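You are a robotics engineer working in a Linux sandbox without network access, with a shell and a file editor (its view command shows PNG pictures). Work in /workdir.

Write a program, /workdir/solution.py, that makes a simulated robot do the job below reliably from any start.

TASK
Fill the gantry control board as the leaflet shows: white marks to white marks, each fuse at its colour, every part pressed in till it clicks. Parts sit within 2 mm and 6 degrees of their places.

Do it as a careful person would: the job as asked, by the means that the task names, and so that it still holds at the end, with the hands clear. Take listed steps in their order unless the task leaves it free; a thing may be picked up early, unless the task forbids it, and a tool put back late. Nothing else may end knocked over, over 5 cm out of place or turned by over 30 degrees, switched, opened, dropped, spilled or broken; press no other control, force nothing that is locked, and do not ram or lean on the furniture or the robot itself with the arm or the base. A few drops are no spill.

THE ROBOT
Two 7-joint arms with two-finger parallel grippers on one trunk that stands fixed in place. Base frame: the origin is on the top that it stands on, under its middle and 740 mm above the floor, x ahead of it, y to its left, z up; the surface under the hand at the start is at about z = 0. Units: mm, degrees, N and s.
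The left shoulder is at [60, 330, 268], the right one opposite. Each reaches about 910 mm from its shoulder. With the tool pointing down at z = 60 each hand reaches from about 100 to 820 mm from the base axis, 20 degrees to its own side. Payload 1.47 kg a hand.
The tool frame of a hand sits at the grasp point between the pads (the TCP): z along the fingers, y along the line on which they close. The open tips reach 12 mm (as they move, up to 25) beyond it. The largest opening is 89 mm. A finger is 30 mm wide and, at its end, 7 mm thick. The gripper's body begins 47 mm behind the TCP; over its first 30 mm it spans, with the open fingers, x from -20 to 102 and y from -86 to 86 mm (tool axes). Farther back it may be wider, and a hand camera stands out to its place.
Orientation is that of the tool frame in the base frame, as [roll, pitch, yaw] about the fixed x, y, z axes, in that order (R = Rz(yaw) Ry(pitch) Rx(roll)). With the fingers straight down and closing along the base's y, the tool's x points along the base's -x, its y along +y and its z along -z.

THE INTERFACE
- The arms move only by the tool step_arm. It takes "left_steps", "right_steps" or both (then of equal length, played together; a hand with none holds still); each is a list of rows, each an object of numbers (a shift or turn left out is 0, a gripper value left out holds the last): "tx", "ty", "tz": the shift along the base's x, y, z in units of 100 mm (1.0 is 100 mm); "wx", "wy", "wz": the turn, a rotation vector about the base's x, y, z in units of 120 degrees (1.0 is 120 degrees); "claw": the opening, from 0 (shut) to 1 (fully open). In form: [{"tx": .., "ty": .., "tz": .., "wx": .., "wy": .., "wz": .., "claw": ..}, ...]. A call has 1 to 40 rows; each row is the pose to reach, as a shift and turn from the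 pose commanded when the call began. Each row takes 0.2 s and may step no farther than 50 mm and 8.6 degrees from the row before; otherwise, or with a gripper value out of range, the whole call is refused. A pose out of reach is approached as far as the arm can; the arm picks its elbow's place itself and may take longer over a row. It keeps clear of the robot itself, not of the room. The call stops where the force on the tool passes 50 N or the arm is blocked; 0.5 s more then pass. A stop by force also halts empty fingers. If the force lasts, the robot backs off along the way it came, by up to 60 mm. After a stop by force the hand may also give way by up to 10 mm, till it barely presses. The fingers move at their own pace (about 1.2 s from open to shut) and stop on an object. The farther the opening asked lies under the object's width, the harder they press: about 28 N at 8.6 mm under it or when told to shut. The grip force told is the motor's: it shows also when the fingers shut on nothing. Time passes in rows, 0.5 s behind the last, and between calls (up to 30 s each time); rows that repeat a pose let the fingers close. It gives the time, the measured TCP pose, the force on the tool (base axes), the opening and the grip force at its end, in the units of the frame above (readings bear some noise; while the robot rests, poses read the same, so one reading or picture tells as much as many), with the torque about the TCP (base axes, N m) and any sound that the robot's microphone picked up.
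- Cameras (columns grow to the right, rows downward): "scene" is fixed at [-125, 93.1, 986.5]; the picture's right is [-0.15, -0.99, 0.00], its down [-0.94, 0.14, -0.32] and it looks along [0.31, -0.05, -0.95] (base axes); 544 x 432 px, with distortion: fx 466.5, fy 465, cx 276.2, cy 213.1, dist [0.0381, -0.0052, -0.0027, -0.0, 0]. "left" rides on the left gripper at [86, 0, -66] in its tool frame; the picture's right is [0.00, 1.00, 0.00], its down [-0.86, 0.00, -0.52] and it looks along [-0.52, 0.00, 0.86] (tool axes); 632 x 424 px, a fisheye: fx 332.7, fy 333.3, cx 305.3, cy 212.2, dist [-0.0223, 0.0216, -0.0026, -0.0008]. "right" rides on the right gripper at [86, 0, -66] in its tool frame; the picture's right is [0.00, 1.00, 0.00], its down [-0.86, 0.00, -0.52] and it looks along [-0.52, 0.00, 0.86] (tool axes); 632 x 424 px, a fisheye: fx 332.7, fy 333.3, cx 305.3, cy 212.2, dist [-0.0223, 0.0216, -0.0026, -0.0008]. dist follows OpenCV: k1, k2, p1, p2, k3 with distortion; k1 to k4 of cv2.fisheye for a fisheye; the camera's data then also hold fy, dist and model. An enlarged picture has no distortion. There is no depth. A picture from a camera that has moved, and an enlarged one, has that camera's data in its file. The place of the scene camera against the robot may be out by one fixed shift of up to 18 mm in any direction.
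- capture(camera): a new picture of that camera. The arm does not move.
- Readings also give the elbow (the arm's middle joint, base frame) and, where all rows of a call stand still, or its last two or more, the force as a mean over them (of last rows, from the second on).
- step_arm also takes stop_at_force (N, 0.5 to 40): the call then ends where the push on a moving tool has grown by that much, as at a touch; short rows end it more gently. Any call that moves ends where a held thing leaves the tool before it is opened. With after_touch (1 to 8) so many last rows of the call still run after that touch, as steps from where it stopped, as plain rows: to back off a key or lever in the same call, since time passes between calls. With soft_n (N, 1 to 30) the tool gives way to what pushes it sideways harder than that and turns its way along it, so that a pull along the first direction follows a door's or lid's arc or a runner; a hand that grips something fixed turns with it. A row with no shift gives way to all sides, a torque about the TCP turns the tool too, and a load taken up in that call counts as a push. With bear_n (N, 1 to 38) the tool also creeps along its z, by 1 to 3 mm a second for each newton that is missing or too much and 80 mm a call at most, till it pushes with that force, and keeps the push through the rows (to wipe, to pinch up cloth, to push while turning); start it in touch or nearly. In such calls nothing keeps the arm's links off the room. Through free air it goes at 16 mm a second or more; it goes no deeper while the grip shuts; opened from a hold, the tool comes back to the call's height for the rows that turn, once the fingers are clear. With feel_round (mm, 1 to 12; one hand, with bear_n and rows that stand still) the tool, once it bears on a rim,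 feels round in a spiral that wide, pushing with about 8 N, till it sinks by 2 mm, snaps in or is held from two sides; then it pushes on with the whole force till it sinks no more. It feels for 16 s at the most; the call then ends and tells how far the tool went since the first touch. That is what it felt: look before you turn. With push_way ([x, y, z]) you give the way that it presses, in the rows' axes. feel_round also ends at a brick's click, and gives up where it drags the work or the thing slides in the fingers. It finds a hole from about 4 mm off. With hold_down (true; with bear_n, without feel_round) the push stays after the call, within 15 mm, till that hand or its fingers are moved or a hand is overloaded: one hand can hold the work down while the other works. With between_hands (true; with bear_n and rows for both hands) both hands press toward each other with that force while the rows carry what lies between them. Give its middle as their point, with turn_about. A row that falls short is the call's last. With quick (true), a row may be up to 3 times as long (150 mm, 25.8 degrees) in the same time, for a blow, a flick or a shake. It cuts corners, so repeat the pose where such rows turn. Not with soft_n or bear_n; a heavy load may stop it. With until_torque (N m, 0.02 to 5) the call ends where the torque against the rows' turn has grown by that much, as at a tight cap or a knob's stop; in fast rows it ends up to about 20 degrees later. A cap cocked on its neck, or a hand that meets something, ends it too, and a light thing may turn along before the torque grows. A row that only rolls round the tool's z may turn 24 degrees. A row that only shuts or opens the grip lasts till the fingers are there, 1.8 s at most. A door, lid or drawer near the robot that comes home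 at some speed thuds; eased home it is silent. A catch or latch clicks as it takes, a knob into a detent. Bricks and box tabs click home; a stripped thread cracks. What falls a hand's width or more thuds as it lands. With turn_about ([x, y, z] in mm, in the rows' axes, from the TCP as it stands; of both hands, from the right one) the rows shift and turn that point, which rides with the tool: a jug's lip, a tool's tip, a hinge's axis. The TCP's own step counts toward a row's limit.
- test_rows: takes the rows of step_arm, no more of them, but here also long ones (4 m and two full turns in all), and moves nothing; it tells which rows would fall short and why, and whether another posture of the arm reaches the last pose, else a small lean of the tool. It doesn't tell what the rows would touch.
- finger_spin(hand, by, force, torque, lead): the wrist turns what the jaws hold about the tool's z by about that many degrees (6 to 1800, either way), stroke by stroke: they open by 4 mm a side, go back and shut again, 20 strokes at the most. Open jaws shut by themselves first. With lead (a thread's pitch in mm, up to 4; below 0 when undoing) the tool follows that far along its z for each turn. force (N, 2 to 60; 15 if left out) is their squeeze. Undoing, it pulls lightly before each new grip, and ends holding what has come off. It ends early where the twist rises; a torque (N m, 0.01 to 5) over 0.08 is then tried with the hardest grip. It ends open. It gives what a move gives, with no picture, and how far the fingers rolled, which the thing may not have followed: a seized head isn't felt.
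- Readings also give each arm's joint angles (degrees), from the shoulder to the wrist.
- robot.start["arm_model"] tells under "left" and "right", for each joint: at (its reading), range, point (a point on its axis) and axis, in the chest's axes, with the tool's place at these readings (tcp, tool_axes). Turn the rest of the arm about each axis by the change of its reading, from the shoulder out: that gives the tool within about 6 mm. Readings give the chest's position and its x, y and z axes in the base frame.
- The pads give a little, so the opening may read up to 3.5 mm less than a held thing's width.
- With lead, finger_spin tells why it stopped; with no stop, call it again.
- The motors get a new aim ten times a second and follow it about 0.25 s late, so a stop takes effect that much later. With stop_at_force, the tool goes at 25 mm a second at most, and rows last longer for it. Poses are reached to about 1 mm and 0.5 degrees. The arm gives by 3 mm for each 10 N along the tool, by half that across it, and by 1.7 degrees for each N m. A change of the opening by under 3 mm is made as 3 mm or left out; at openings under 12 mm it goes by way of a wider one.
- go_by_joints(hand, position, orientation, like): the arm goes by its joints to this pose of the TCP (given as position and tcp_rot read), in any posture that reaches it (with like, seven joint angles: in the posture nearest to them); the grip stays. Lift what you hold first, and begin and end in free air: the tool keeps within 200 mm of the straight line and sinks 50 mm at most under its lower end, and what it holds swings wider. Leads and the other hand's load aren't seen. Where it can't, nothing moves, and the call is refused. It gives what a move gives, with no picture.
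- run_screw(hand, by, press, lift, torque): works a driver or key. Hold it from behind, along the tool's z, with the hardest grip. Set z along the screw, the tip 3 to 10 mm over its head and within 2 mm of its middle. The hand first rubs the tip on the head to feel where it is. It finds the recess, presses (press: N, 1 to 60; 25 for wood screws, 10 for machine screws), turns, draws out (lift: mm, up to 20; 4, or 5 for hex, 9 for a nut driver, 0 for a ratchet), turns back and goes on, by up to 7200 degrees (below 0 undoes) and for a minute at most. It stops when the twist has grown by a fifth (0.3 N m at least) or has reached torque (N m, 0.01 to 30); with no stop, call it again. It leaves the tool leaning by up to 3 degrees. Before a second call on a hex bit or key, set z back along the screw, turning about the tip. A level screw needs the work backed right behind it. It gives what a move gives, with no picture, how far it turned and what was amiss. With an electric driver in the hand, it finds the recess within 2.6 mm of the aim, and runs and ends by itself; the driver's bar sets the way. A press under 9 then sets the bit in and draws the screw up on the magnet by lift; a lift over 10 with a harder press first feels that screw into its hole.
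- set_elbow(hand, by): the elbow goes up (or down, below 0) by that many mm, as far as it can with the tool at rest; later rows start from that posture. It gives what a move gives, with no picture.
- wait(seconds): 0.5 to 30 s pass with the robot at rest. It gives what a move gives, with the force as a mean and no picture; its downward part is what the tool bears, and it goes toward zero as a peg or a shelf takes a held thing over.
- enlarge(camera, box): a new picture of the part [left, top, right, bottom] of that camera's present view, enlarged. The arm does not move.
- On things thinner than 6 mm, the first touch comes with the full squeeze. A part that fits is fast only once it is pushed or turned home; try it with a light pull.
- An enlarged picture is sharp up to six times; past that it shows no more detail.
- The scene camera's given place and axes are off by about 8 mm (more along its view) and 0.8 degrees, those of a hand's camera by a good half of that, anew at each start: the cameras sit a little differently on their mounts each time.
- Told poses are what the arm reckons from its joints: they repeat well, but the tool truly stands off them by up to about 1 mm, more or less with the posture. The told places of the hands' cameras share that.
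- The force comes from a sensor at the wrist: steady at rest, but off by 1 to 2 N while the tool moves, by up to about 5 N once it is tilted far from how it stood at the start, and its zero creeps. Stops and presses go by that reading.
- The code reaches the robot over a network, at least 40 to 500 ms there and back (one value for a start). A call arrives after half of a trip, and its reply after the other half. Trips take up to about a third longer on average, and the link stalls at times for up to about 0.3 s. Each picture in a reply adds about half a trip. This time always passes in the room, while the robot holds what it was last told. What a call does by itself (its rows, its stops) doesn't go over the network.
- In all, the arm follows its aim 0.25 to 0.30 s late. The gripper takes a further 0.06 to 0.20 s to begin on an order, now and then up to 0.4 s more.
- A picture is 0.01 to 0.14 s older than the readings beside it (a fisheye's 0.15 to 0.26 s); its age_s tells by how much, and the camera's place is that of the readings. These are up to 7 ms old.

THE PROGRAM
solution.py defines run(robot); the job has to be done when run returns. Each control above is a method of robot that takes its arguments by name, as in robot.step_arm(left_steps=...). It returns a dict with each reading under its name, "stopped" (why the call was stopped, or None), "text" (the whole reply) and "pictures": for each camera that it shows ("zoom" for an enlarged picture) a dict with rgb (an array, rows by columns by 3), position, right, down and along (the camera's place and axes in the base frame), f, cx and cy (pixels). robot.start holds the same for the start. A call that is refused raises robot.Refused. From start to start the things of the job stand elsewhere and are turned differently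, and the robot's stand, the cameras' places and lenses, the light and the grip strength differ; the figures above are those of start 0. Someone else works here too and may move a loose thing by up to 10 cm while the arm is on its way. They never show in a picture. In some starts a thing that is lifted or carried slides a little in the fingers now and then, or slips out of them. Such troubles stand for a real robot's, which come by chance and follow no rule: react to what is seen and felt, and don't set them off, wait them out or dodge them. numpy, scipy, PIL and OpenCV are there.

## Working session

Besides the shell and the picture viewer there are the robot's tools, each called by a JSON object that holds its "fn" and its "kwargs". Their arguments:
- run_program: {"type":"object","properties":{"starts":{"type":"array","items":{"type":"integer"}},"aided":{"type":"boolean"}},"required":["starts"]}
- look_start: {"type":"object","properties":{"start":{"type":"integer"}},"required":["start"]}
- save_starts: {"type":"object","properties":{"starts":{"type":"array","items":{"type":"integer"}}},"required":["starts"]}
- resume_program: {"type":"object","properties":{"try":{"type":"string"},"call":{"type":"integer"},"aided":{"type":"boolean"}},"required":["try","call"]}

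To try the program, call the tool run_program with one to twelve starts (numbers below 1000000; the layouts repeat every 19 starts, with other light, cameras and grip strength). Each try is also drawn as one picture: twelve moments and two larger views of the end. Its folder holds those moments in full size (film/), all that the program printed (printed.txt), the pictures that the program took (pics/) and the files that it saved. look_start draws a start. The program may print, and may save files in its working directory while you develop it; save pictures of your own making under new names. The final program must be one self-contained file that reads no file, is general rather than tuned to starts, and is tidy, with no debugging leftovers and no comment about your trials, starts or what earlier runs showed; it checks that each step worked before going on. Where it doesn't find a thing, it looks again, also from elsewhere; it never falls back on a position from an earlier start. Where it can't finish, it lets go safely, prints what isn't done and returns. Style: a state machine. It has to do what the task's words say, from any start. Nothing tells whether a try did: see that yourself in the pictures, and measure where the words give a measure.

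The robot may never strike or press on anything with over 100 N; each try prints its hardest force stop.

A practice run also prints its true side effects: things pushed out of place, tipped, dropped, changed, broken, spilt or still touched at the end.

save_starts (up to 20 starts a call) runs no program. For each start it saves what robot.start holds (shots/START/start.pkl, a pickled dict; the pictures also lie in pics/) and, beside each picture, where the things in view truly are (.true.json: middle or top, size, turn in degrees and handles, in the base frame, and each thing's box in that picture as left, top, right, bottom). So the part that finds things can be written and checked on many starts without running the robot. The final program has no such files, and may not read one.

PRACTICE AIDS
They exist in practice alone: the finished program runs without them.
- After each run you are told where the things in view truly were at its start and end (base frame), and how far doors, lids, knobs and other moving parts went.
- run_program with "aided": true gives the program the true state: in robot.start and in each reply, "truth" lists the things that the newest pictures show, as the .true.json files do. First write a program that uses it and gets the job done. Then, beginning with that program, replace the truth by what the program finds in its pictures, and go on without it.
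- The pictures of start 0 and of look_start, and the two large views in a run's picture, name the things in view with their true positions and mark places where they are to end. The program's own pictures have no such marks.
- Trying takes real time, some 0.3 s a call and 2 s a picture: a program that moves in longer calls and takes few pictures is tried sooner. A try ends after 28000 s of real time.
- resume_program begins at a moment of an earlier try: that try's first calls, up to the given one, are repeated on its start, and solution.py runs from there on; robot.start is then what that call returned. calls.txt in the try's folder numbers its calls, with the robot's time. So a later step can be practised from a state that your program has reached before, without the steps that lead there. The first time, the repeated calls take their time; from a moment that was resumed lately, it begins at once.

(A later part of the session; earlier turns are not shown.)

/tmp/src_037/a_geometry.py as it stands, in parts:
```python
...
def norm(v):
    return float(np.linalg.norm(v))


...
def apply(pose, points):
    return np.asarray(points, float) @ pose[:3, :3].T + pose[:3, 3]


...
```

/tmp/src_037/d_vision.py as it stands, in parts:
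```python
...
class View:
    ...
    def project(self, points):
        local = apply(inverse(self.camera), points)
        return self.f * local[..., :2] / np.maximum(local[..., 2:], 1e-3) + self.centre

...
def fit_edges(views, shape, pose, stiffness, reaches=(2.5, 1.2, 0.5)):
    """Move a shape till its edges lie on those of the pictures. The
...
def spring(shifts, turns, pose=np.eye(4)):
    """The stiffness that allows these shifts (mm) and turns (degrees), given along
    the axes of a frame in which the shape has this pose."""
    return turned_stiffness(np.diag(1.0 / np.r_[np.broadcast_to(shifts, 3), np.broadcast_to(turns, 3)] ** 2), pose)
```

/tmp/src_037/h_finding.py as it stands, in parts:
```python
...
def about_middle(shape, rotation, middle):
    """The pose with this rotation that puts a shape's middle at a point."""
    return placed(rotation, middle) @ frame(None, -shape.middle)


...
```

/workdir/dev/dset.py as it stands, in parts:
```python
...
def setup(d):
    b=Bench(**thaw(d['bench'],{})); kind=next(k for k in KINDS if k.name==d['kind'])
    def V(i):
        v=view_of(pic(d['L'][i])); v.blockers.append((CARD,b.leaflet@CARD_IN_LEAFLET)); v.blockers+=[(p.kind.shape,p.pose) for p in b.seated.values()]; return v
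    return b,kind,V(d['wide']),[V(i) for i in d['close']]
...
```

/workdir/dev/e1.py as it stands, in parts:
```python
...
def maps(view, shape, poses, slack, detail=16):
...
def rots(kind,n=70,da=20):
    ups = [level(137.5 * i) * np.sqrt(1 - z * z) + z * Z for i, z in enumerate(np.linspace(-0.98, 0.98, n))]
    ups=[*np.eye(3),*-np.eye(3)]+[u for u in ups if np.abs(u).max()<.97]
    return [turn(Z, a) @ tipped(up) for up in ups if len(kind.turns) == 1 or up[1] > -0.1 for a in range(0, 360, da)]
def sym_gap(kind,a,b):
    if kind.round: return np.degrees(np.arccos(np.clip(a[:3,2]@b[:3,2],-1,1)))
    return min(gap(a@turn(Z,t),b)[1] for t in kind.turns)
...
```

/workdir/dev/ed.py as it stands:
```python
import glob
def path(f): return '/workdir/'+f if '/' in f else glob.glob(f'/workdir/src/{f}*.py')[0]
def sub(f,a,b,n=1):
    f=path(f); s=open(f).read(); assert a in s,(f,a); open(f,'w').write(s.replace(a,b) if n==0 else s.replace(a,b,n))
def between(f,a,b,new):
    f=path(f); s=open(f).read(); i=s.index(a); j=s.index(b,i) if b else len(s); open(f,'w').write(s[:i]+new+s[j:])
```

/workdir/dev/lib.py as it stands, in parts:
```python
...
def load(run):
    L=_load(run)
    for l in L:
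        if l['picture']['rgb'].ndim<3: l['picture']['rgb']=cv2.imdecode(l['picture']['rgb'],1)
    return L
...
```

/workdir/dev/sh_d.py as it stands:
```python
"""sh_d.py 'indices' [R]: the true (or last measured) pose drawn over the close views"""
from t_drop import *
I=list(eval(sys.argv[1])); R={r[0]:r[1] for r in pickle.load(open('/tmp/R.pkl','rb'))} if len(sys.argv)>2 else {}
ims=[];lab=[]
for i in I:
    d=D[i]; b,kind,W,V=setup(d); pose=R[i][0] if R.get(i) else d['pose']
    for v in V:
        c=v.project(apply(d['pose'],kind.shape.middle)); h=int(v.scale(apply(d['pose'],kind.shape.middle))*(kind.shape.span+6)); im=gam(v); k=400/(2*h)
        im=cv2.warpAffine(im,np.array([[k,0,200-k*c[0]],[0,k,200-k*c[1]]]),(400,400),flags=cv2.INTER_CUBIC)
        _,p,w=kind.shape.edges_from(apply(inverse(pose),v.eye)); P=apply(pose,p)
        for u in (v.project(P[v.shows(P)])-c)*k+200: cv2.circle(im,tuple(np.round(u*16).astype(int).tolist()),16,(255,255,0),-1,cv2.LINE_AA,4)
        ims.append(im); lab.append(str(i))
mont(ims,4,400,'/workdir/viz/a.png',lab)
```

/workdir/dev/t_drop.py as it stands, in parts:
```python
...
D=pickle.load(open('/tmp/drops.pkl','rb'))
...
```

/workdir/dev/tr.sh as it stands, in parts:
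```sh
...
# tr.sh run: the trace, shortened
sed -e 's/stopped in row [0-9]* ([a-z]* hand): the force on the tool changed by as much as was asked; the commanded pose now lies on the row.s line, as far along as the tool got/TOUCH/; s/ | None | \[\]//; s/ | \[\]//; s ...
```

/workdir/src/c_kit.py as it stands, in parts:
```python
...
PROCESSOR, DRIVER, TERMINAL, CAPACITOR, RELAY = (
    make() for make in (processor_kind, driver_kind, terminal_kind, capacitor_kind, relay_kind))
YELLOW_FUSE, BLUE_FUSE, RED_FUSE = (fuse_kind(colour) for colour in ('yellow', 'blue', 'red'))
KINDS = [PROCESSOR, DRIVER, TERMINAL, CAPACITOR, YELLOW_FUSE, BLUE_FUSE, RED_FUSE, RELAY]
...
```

```bash
cd /workdir/dev; cat t_stock.py; echo ------; cat t_follow.py; echo ------; cat t_held.py; echo -----; cat t_state.py; echo ----; cat t_mos2.py | head -30
```

```text
"""replays take_stock on the first tour of logged runs"""
from show import *
RUNS=['010_start12','010_start13']+[f'013_start{s}' for s in (2,6,8,11,15,18)]+['019_start4','024_start0','027_start1']+[os.path.basename(r) for r in sorted(glob.glob('/workdir/runs/0*')) if int(os.path.basename(r)[:3])>=28]
class Stub: pass
def setup(run):
    if not os.path.exists(f'/workdir/runs/{run}/bench.pkl'):
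        from t_kin import true_bench
        L=load(run); bd,lf,ho,_=true_bench(int(run.split('start')[1])); corr={h:np.eye(4) for h in HANDS}
        V=[(l['hand'],View(l['picture'],told_camera(l['picture']),[(finger_shape(88.7),tool_of(l))])) for l in L if abs(tool_of(l)[2,3]-175)<2]
        try: bd,corr=calibrate(V,bd)
        except Exception as e: print('no calibration',run,e)
        pickle.dump(dict(board=bd,leaflet=lf,holder=ho,corr=corr),open(f'/workdir/runs/{run}/bench.pkl','wb'))
    b=pickle.load(open(f'/workdir/runs/{run}/bench.pkl','rb')); L=load(run)
    if not L or (isinstance(L[0]['tag'][0],str) and L[0]['tag'][0]!='survey'): return
    m=Stub(); m.rig=None; m.bench=Bench(board=b['board'],leaflet=b['leaflet'],holder=b['holder']); views=[]
    for l in L[:12]:
        if tool_of(l)[2,3]<230: continue
        v=View(l['picture'],told_camera(l['picture'])@b['corr'][l['hand']],[(finger_shape(88.7),tool_of(l)),(CARD,b['leaflet']@CARD_IN_LEAFLET)]); views.append(v)
    return Scout(m),views
def one(run):
    r=setup(run)
    if not r: return
    sc,views=r; t=time.time(); sc.take_stock(views); s=int(run.split('start')[1]); T=true_parts(s); b=sc.bench
    near=lambda p,k,c:p.kind is k and norm((p.middle-c)[:2])<18
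    print(f'== {run} views {len(views)} cpu {time.time()-t:.0f} least', ' '.join(f'{p.kind.name[:6]} {p.worth:.2f}' for p in sorted(b.loose,key=lambda p:p.worth)[:3]))
    for k,t in T:
        if not any(near(p,k,t['centre']) for p in b.loose):
            D=sorted([p for p in b.doubtful if p.kind is k],key=lambda p:-p.worth)
            print('   missing',k.name,t['centre'],t['tilt'],'doubtful:',[(near(p,k,t['centre']),round(float(p.worth),2),p.middle[:2].round().tolist()) for p in D[:4]])
    for p in b.loose:
        if not any(near(p,k,t['centre']) for k,t in T): print('   false',p.kind.name,p.middle,round(p.worth,2))
    print('   doubtful',[(p.kind.name[:6],round(float(p.worth),2)) for p in sorted(b.doubtful,key=lambda p:-p.worth)[:4]]); sys.stdout.flush()
if __name__=='__main__':
    for run in eval('RUNS'+(sys.argv[1] if len(sys.argv)>1 else '')): one(run)
------
"""re-runs the in-hand fits of a run's log with the present models"""
from show import *
L=load(sys.argv[1]); I=list(eval(sys.argv[2])); ims=[]
for i in I:
    l=L[i]; v=view_of(l); n,p0,p1,w=l['fits'][0]; k=kind_of(n); part=Part(k,p0); tool=tool_of(l); t=time.time()
    if l['tag'][0]=='approach': r=followed(v,part,resting(part),[turn(Z,q+a) for q in (0,90,180,270) for a in range(-12,13,4)],7)
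    else: r=followed(v,part,loose_in_roll(part,spring((1.5,.4,1.2),(.2,3,.2),inverse(tool)@p0)),[turn(tool[:3,1],a)@roll for a in range(-15,16,5) for roll in rolls_of(part)],5)
    print(i,n,f'{w:.2f} -> {r.worth:.2f}',apply(inverse(tool),r.middle),'was',apply(inverse(tool),Part(k,p1).middle),'from',apply(inverse(tool),part.middle),untwist(inverse(p0)@r.pose)[3:],f'{time.time()-t:.1f}s')
    ims.append(draw(v,k.shape,r.pose))
mont(ims,min(4,len(ims)),400,'/workdir/viz/a.png',[str(i) for i in I])
------
"""replay the held views: 'still' against 'turned' hypotheses"""
from show import *
for run in sys.argv[1:]:
    L=load(run); grip=None; last=None
    for i,l in enumerate(L):
        if not l.get('fits') or l['tag'][0] not in('route','insert'):
            if l['tag'][0] in('approach','aim','pass_over','verify'): grip=None
            continue
        n,p0,p1,w=l['fits'][-1]; tool=tool_of(l); v=view_of(l)
        if grip is None: grip=inverse(tool)@p0
        part=Part(kind_of(n),tool@grip); t=time.time(); a=in_fingers(v,part,tool,.8 if l['tag'][0]=='route' else .3); t=time.time()-t
        d=np.r_[(a.middle-part.middle)@tool[:3,:3],untwist(inverse(tool)@a.pose@inverse(part.pose)@tool)[4]]
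        if np.abs(d).max()>1 or a.support<.7: print(f'{run[:3]} {i:3} {l["tag"][0]:6} {n[:9]:9} w{a.worth:.2f} s{a.support:.2f} {d.round(1)} {t:.1f}s')
        grip=inverse(tool)@a.pose
-----
"""a job restored from a state, on the kinematic stand-in"""
import t_kin
from lib import *
src=open('/workdir/dev/spy.py').read(); exec(src[src.index('def desc('):src.index('def wrap_method')]); exec(src[src.index('def freeze('):src.index('SNAPS = {}')])
def restored(run,i):
    run=glob.glob(f'/workdir/runs/{run}*')[0]; d=pickle.load(open(run+'/states.pkl','rb'))[i]
    r=t_kin.Fake(int(run.split('start')[1])%19); r.start=pickle.load(open(run+'/start.pkl','rb')); job=r.job=Job(r); unfull(job,d['state']); job.rig.reading=dict(d['reading']); job.planner.barred=[]
    for h in HANDS: r.j[h]=job.rig.joints(h); r.p[h]=job.rig.aim[h]; r.w[h]=job.rig.opening(h)
    return job
if __name__=='__main__':
    for i in (74,165):
        job=restored('028_start22',i); t=time.time(); m=job.planner.picking(job.part,job.socket); print(m and (m.hand,m.cost,desc(m.grasp)),time.time()-t)
----
from t_lean import *
from t_kin import true_bench
import t_stock
RUNS=[r for r in t_stock.RUNS if os.path.exists(f'/workdir/runs/{r}/log.pkl') and int(r[:3]) not in (32,33,34)]
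def tours(run):
    L=load(run); out=[]; cur=[]
    for l in L:
        if tool_of(l)[2,3]>230 and (not isinstance(l['tag'][0],str) or l['tag'][0]=='survey'):
            cur.append(l)
            if len(cur)==12: out.append(cur); cur=[]
        elif len(cur)>=8: out.append(cur); cur=[]
        else: cur=[]
    return out[:2]
if __name__=='__main__':
    for run in eval('RUNS'+(sys.argv[1] if len(sys.argv)>1 else '')):
        bd,lf,ho,_=true_bench(int(run.split('start')[1]))
        b=pickle.load(open(f'/workdir/runs/{run}/bench.pkl','rb')) if os.path.exists(f'/workdir/runs/{run}/bench.pkl') else None
        for T in tours(run):
            mk=lambda l,c:View(l['picture'],told_camera(l['picture'])@c,[(finger_shape(88.7),tool_of(l))])
            t=time.time(); p=find_flat([mk(l,np.eye(4)) for l in T],COARSE_BOARD); t1=time.time()-t
            d=lambda p,q,k=1:None if p is None else np.r_[(p-q)[:3,3],wrap(k*heading((inverse(q)@p)[:3,0]))/k].round(1)
            h=b and find_flat([mk(l,b['corr'][l['hand']]) for l in T],HOLDER)
            print(run,len(T),'board',d(p,bd),'holder',d(h,ho,2),f'{t1:.1f}s',flush=True)
```

```bash
cd /workdir/dev; cat > e2.py <<'E'
from e1 import *
def feats(V,kind,pose):
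    out=[]
    for v in V:
        f=fit_edges([v],kind.shape,pose,spring(.5,.01),(.8,)); m=maps(v,kind.shape,[pose],.1,22)[0].reshape(5,-1); j=(m[0]+2*m[2]).argmax(); out.append(np.r_[f.support,m[:,j]])
    return np.array(out)
def cands(V,kind,g,count=12):
    S=kind.shape; R=rots(kind); grid=g+np.stack(np.meshgrid(*3*[np.arange(-15,15.1,1.5)]),-1).reshape(-1,3); grid=grid[np.linalg.norm(grid-g,axis=1)<14]; s=0
    for v in V:
        m,c,st,r=maps(v,S,[about_middle(S,q,g) for q in R],14,13); ij=np.clip(np.round((v.project(grid)-c)/st).astype(int)+r,0,2*r)
        s=s+(m[0]+2*m[2])[ij[:,1],ij[:,0]]
    best=s.max(0); pos=grid[s.argmax(0)]; tried=[]
    for j in np.argsort(-best)[:400]:
        if len(tried)<count and all(sym_gap(kind,R[j],R[o])>25 for o in tried): tried.append(j)
    out=[]
    for j in tried:
        f=fit_edges(V,S,about_middle(S,R[j],pos[j]),spring(4,15),(2.5,1.8,1.2,.8,.5)); out.append((f.pose,best[j]/3/len(V),feats(V,kind,f.pose)))
    return out
def job(i):
    d=D[i]; b,kind,W,V=setup(d); V=V[1:]; pos=cands(V,kind,d['guess']); neg={}
    others=[p for p in (*b.loose,*b.seated.values())]
    for k in (RELAY,TERMINAL,CAPACITOR,BLUE_FUSE,DRIVER,PROCESSOR,YELLOW_FUSE)[i%2::2]:
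        if k is not kind and all(p.kind is not k or norm(p.middle-d['guess'])>40 for p in others): neg[k.name]=cands(V,k,d['guess']+(0,0,0),4)
    return pos,neg
if __name__=='__main__':
    import multiprocessing as mp
    R=mp.Pool(2).map(job,range(len(D)),1); pickle.dump(R,open('/tmp/e2.pkl','wb'))
E
time python e2.py
```

```text
real	9m8.251s
user	17m22.640s
sys	0m37.281s
```

```bash
cd /workdir/dev; cat > e3.py <<'E'
from e1 import *
R=pickle.load(open('/tmp/e2.pkl','rb'))
def ok(d,kind,pose): return sym_gap(kind,pose,d['pose'])<12 and norm(apply(pose,kind.shape.middle)-apply(d['pose'],kind.shape.middle))<2.5
F={'sup':lambda f:f[0],'ncc':lambda f:f[1],'g1':lambda f:f[2],'g1n':lambda f:f[3],'g2n':lambda f:f[5],'ncc*sup':lambda f:f[0]*f[1],'g1n*sup':lambda f:f[0]*f[3],'(n+2g)*sup':lambda f:f[0]*(f[1]+2*f[3])/3,'(n+g)*sup':lambda f:f[0]*(f[1]+f[3])/2,'(n+2g)':lambda f:(f[1]+2*f[3])/3,'(n+3g)*sup':lambda f:f[0]*(f[1]+3*f[3])/4,'(n+2g2)*sup':lambda f:f[0]*(f[1]+2*f[5])/3,'(n+2g1)*sup':lambda f:f[0]*(f[1]+2*f[2])/3}
for name,fn in F.items():
    T=[];M=[];N=[]
    for i,(d,(pos,neg)) in enumerate(zip(D,R)):
        kind=next(k for k in KINDS if k.name==d['kind']); s=[(fn(f.mean(0)),ok(d,kind,p)) for p,_,f in pos]
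        t=max([a for a,o in s if o],default=0); w=max([a for a,o in s if not o],default=0); T.append(t); M.append((t-w)/max(t,w))
        N+=[(max(fn(f.mean(0)) for _,_,f in c),k,i) for k,c in neg.items()]
    T=np.array(T);M=np.array(M); N.sort(reverse=True)
    print(f'{name:12} true',np.percentile(T,[0,2,5,10,50]),'margin',np.percentile(M,[2,5,10,25,50]),'wrong',np.flatnonzero(M<0),'neg',np.percentile([n[0] for n in N],[50,90,95,99,100]))
    if name=='(n+2g)*sup':
        print([(round(a,2),k,i,D[i]['kind']) for a,k,i in N[:25]]); print([(i,D[i]['kind'],round(M[i],2),round(T[i],2)) for i in np.argsort(M)[:20]]);print([(i,D[i]['kind'],round(T[i],2)) for i in np.argsort(T)[:12]])
E
python e3.py | sed 's/np.float64//g; s/np.int64//g'
```

```text
sup          true [0.   0.47 0.54 0.61 0.78] margin [-0.12 -0.    0.06  0.15  0.25] wrong [ 19  27  34  40  71  93 118] neg [0.29 0.47 0.55 0.81 0.87]
ncc          true [0.   0.34 0.44 0.48 0.73] margin [-0.18 -0.07 -0.01  0.02  0.06] wrong [ 17  18  27  29  43  45  46  48  50  55  58  71  92  93 104 118] neg [0.29 0.43 0.47 0.57 0.72]
g1           true [0.   0.54 0.61 0.63 0.79] margin [-0.11 -0.    0.04  0.13  0.2 ] wrong [ 17  19  27  39  71  93 118] neg [0.32 0.51 0.59 0.87 0.93]
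g1n          true [0.   0.48 0.52 0.57 0.72] margin [-0.06  0.01  0.05  0.13  0.19] wrong [ 19  39  71  93 118] neg [0.33 0.49 0.56 0.78 0.82]
g2n          true [0.   0.49 0.53 0.58 0.73] margin [-0.06  0.01  0.05  0.13  0.2 ] wrong [ 19  39  71  93 118] neg [0.32 0.49 0.55 0.79 0.84]
ncc*sup      true [0.   0.17 0.26 0.33 0.56] margin [-0.23  0.    0.09  0.19  0.31] wrong [ 19  27  34  71  93 118] neg [0.07 0.13 0.16 0.21 0.43]
g1n*sup      true [0.   0.26 0.31 0.37 0.56] margin [-0.17  0.01  0.14  0.26  0.4 ] wrong [ 19  27  71  93 118] neg [0.09 0.2  0.27 0.61 0.72]
(n+2g)*sup   true [0.   0.27 0.32 0.36 0.56] margin [-0.19  0.01  0.12  0.25  0.39] wrong [ 19  27  34  71  93 118] neg [0.08 0.17 0.21 0.33 0.53]
[((0.53), 'yellow fuse', 118, 'red fuse'), ((0.4), 'blue fuse', 91, 'red fuse'), ((0.37), 'blue fuse', 37, 'red fuse'), ((0.33), 'blue fuse', 79, 'red fuse'), ((0.32), 'yellow fuse', 36, 'blue fuse'), ((0.3), 'blue fuse', 57, 'red fuse'), ((0.3), 'blue fuse', 101, 'red fuse'), ((0.29), 'blue fuse', 17, 'red fuse'), ((0.29), 'blue fuse', 69, 'red fuse'), ((0.28), 'blue fuse', 109, 'red fuse'), ((0.27), 'yellow fuse', 56, 'blue fuse'), ((0.27), 'yellow fuse', 86, 'terminal block'), ((0.27), 'yellow fuse', 108, 'blue fuse'), ((0.26), 'blue fuse', 107, 'yellow fuse'), ((0.22), 'yellow fuse', 24, 'terminal block'), ((0.22), 'blue fuse', 51, 'terminal block'), ((0.22), 'blue fuse', 97, 'terminal block'), ((0.21), 'blue fuse', 21, 'driver'), ((0.21), 'yellow fuse', 74, 'terminal block'), ((0.2), 'blue fuse', 95, 'driver'), ((0.2), 'blue fuse', 83, 'driver'), ((0.19), 'yellow fuse', 54, 'capacitor'), ((0.19), 'yellow fuse', 106, 'capacitor'), ((0.19), 'capacitor', 60, 'processor'), ((0.18), 'blue fuse', 23, 'terminal block')]
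[((93), 'processor', (-1.0), (0.0)), ((19), 'relay', (-0.57), (0.12)), ((71), 'driver', (-0.24), (0.26)), ((118), 'red fuse', (-0.11), (0.54)), ((27), 'blue fuse', (-0.05), (0.54)), ((34), 'capacitor', (-0.05), (0.41)), ((39), 'processor', (0.01), (0.44)), ((40), 'driver', (0.04), (0.34)), ((50), 'driver', (0.07), (0.61)), ((17), 'red fuse', (0.09), (0.47)), ((1), 'driver', (0.09), (0.6)), ((84), 'driver', (0.11), (0.63)), ((110), 'driver', (0.12), (0.38)), ((10), 'processor', (0.13), (0.32)), ((49), 'relay', (0.14), (0.61)), ((61), 'driver', (0.15), (0.69)), ((104), 'driver', (0.15), (0.29)), ((41), 'driver', (0.18), (0.47)), ((8), 'relay', (0.18), (0.68)), ((38), 'relay', (0.19), (0.61))]
[((93), 'processor', (0.0)), ((19), 'relay', (0.12)), ((71), 'driver', (0.26)), ((66), 'capacitor', (0.28)), ((104), 'driver', (0.29)), ((96), 'terminal block', (0.31)), ((10), 'processor', (0.32)), ((40), 'driver', (0.34)), ((46), 'blue fuse', (0.35)), ((0), 'driver', (0.35)), ((4), 'capacitor', (0.35)), ((48), 'relay', (0.35))]
(n+g)*sup    true [0.   0.27 0.32 0.36 0.56] margin [-0.2   0.01  0.11  0.24  0.37] wrong [ 19  27  34  71  93 118] neg [0.07 0.15 0.17 0.21 0.51]
(n+2g)       true [0.   0.46 0.52 0.55 0.71] margin [-0.08  0.01  0.03  0.1   0.15] wrong [ 19  27  71  93 118] neg [0.29 0.39 0.44 0.49 0.64]
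(n+3g)*sup   true [0.   0.27 0.32 0.36 0.55] margin [-0.19  0.01  0.13  0.25  0.39] wrong [ 19  27  34  71  93 118] neg [0.08 0.17 0.22 0.41 0.54]
(n+2g2)*sup  true [0.   0.27 0.32 0.37 0.56] margin [-0.19  0.01  0.12  0.25  0.39] wrong [ 19  27  34  71  93 118] neg [0.08 0.17 0.21 0.34 0.53]
(n+2g1)*sup  true [0.   0.29 0.34 0.4  0.6 ] margin [-0.21  0.01  0.12  0.26  0.39] wrong [ 19  27  34  71  93 118] neg [0.08 0.17 0.23 0.38 0.59]
```

```bash
cd /workdir/dev; cat > e4.py <<'E'
from e1 import *
R=pickle.load(open('/tmp/e2.pkl','rb')); out=[]
for i in eval(sys.argv[1]):
    d=D[i]; kind=next(k for k in KINDS if k.name==d['kind']); fn=lambda f:f[0]*(f[1]+2*f[3])/3
    c=sorted(R[i][0],key=lambda c:-fn(c[2].mean(0))); out.append((i,(c[0][0],0,0),0)); b,kind,W,V=setup(d)
    print(i,d['kind'],'true',feats(V[1:],kind,d['pose']).mean(0)[[0,1,3]])
    for p,s,f in c[:4]: print('    ',round(s,2),f.mean(0)[[0,1,3]],round(sym_gap(kind,p,d['pose'])),apply(p,kind.shape.middle)-apply(d['pose'],kind.shape.middle))
pickle.dump(out,open('/tmp/R.pkl','wb'))
E
python e4.py '[93,19,71,34,118,27,66,104]'; python sh_d.py '[93,19,71,34]' R
```

```text
Traceback (most recent call last):
  File "/workdir/dev/e4.py", line 6, in <module>
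    print(i,d['kind'],'true',feats(V[1:],kind,d['pose']).mean(0)[[0,1,3]])
                             ^^^^^
NameError: name 'feats' is not defined
```

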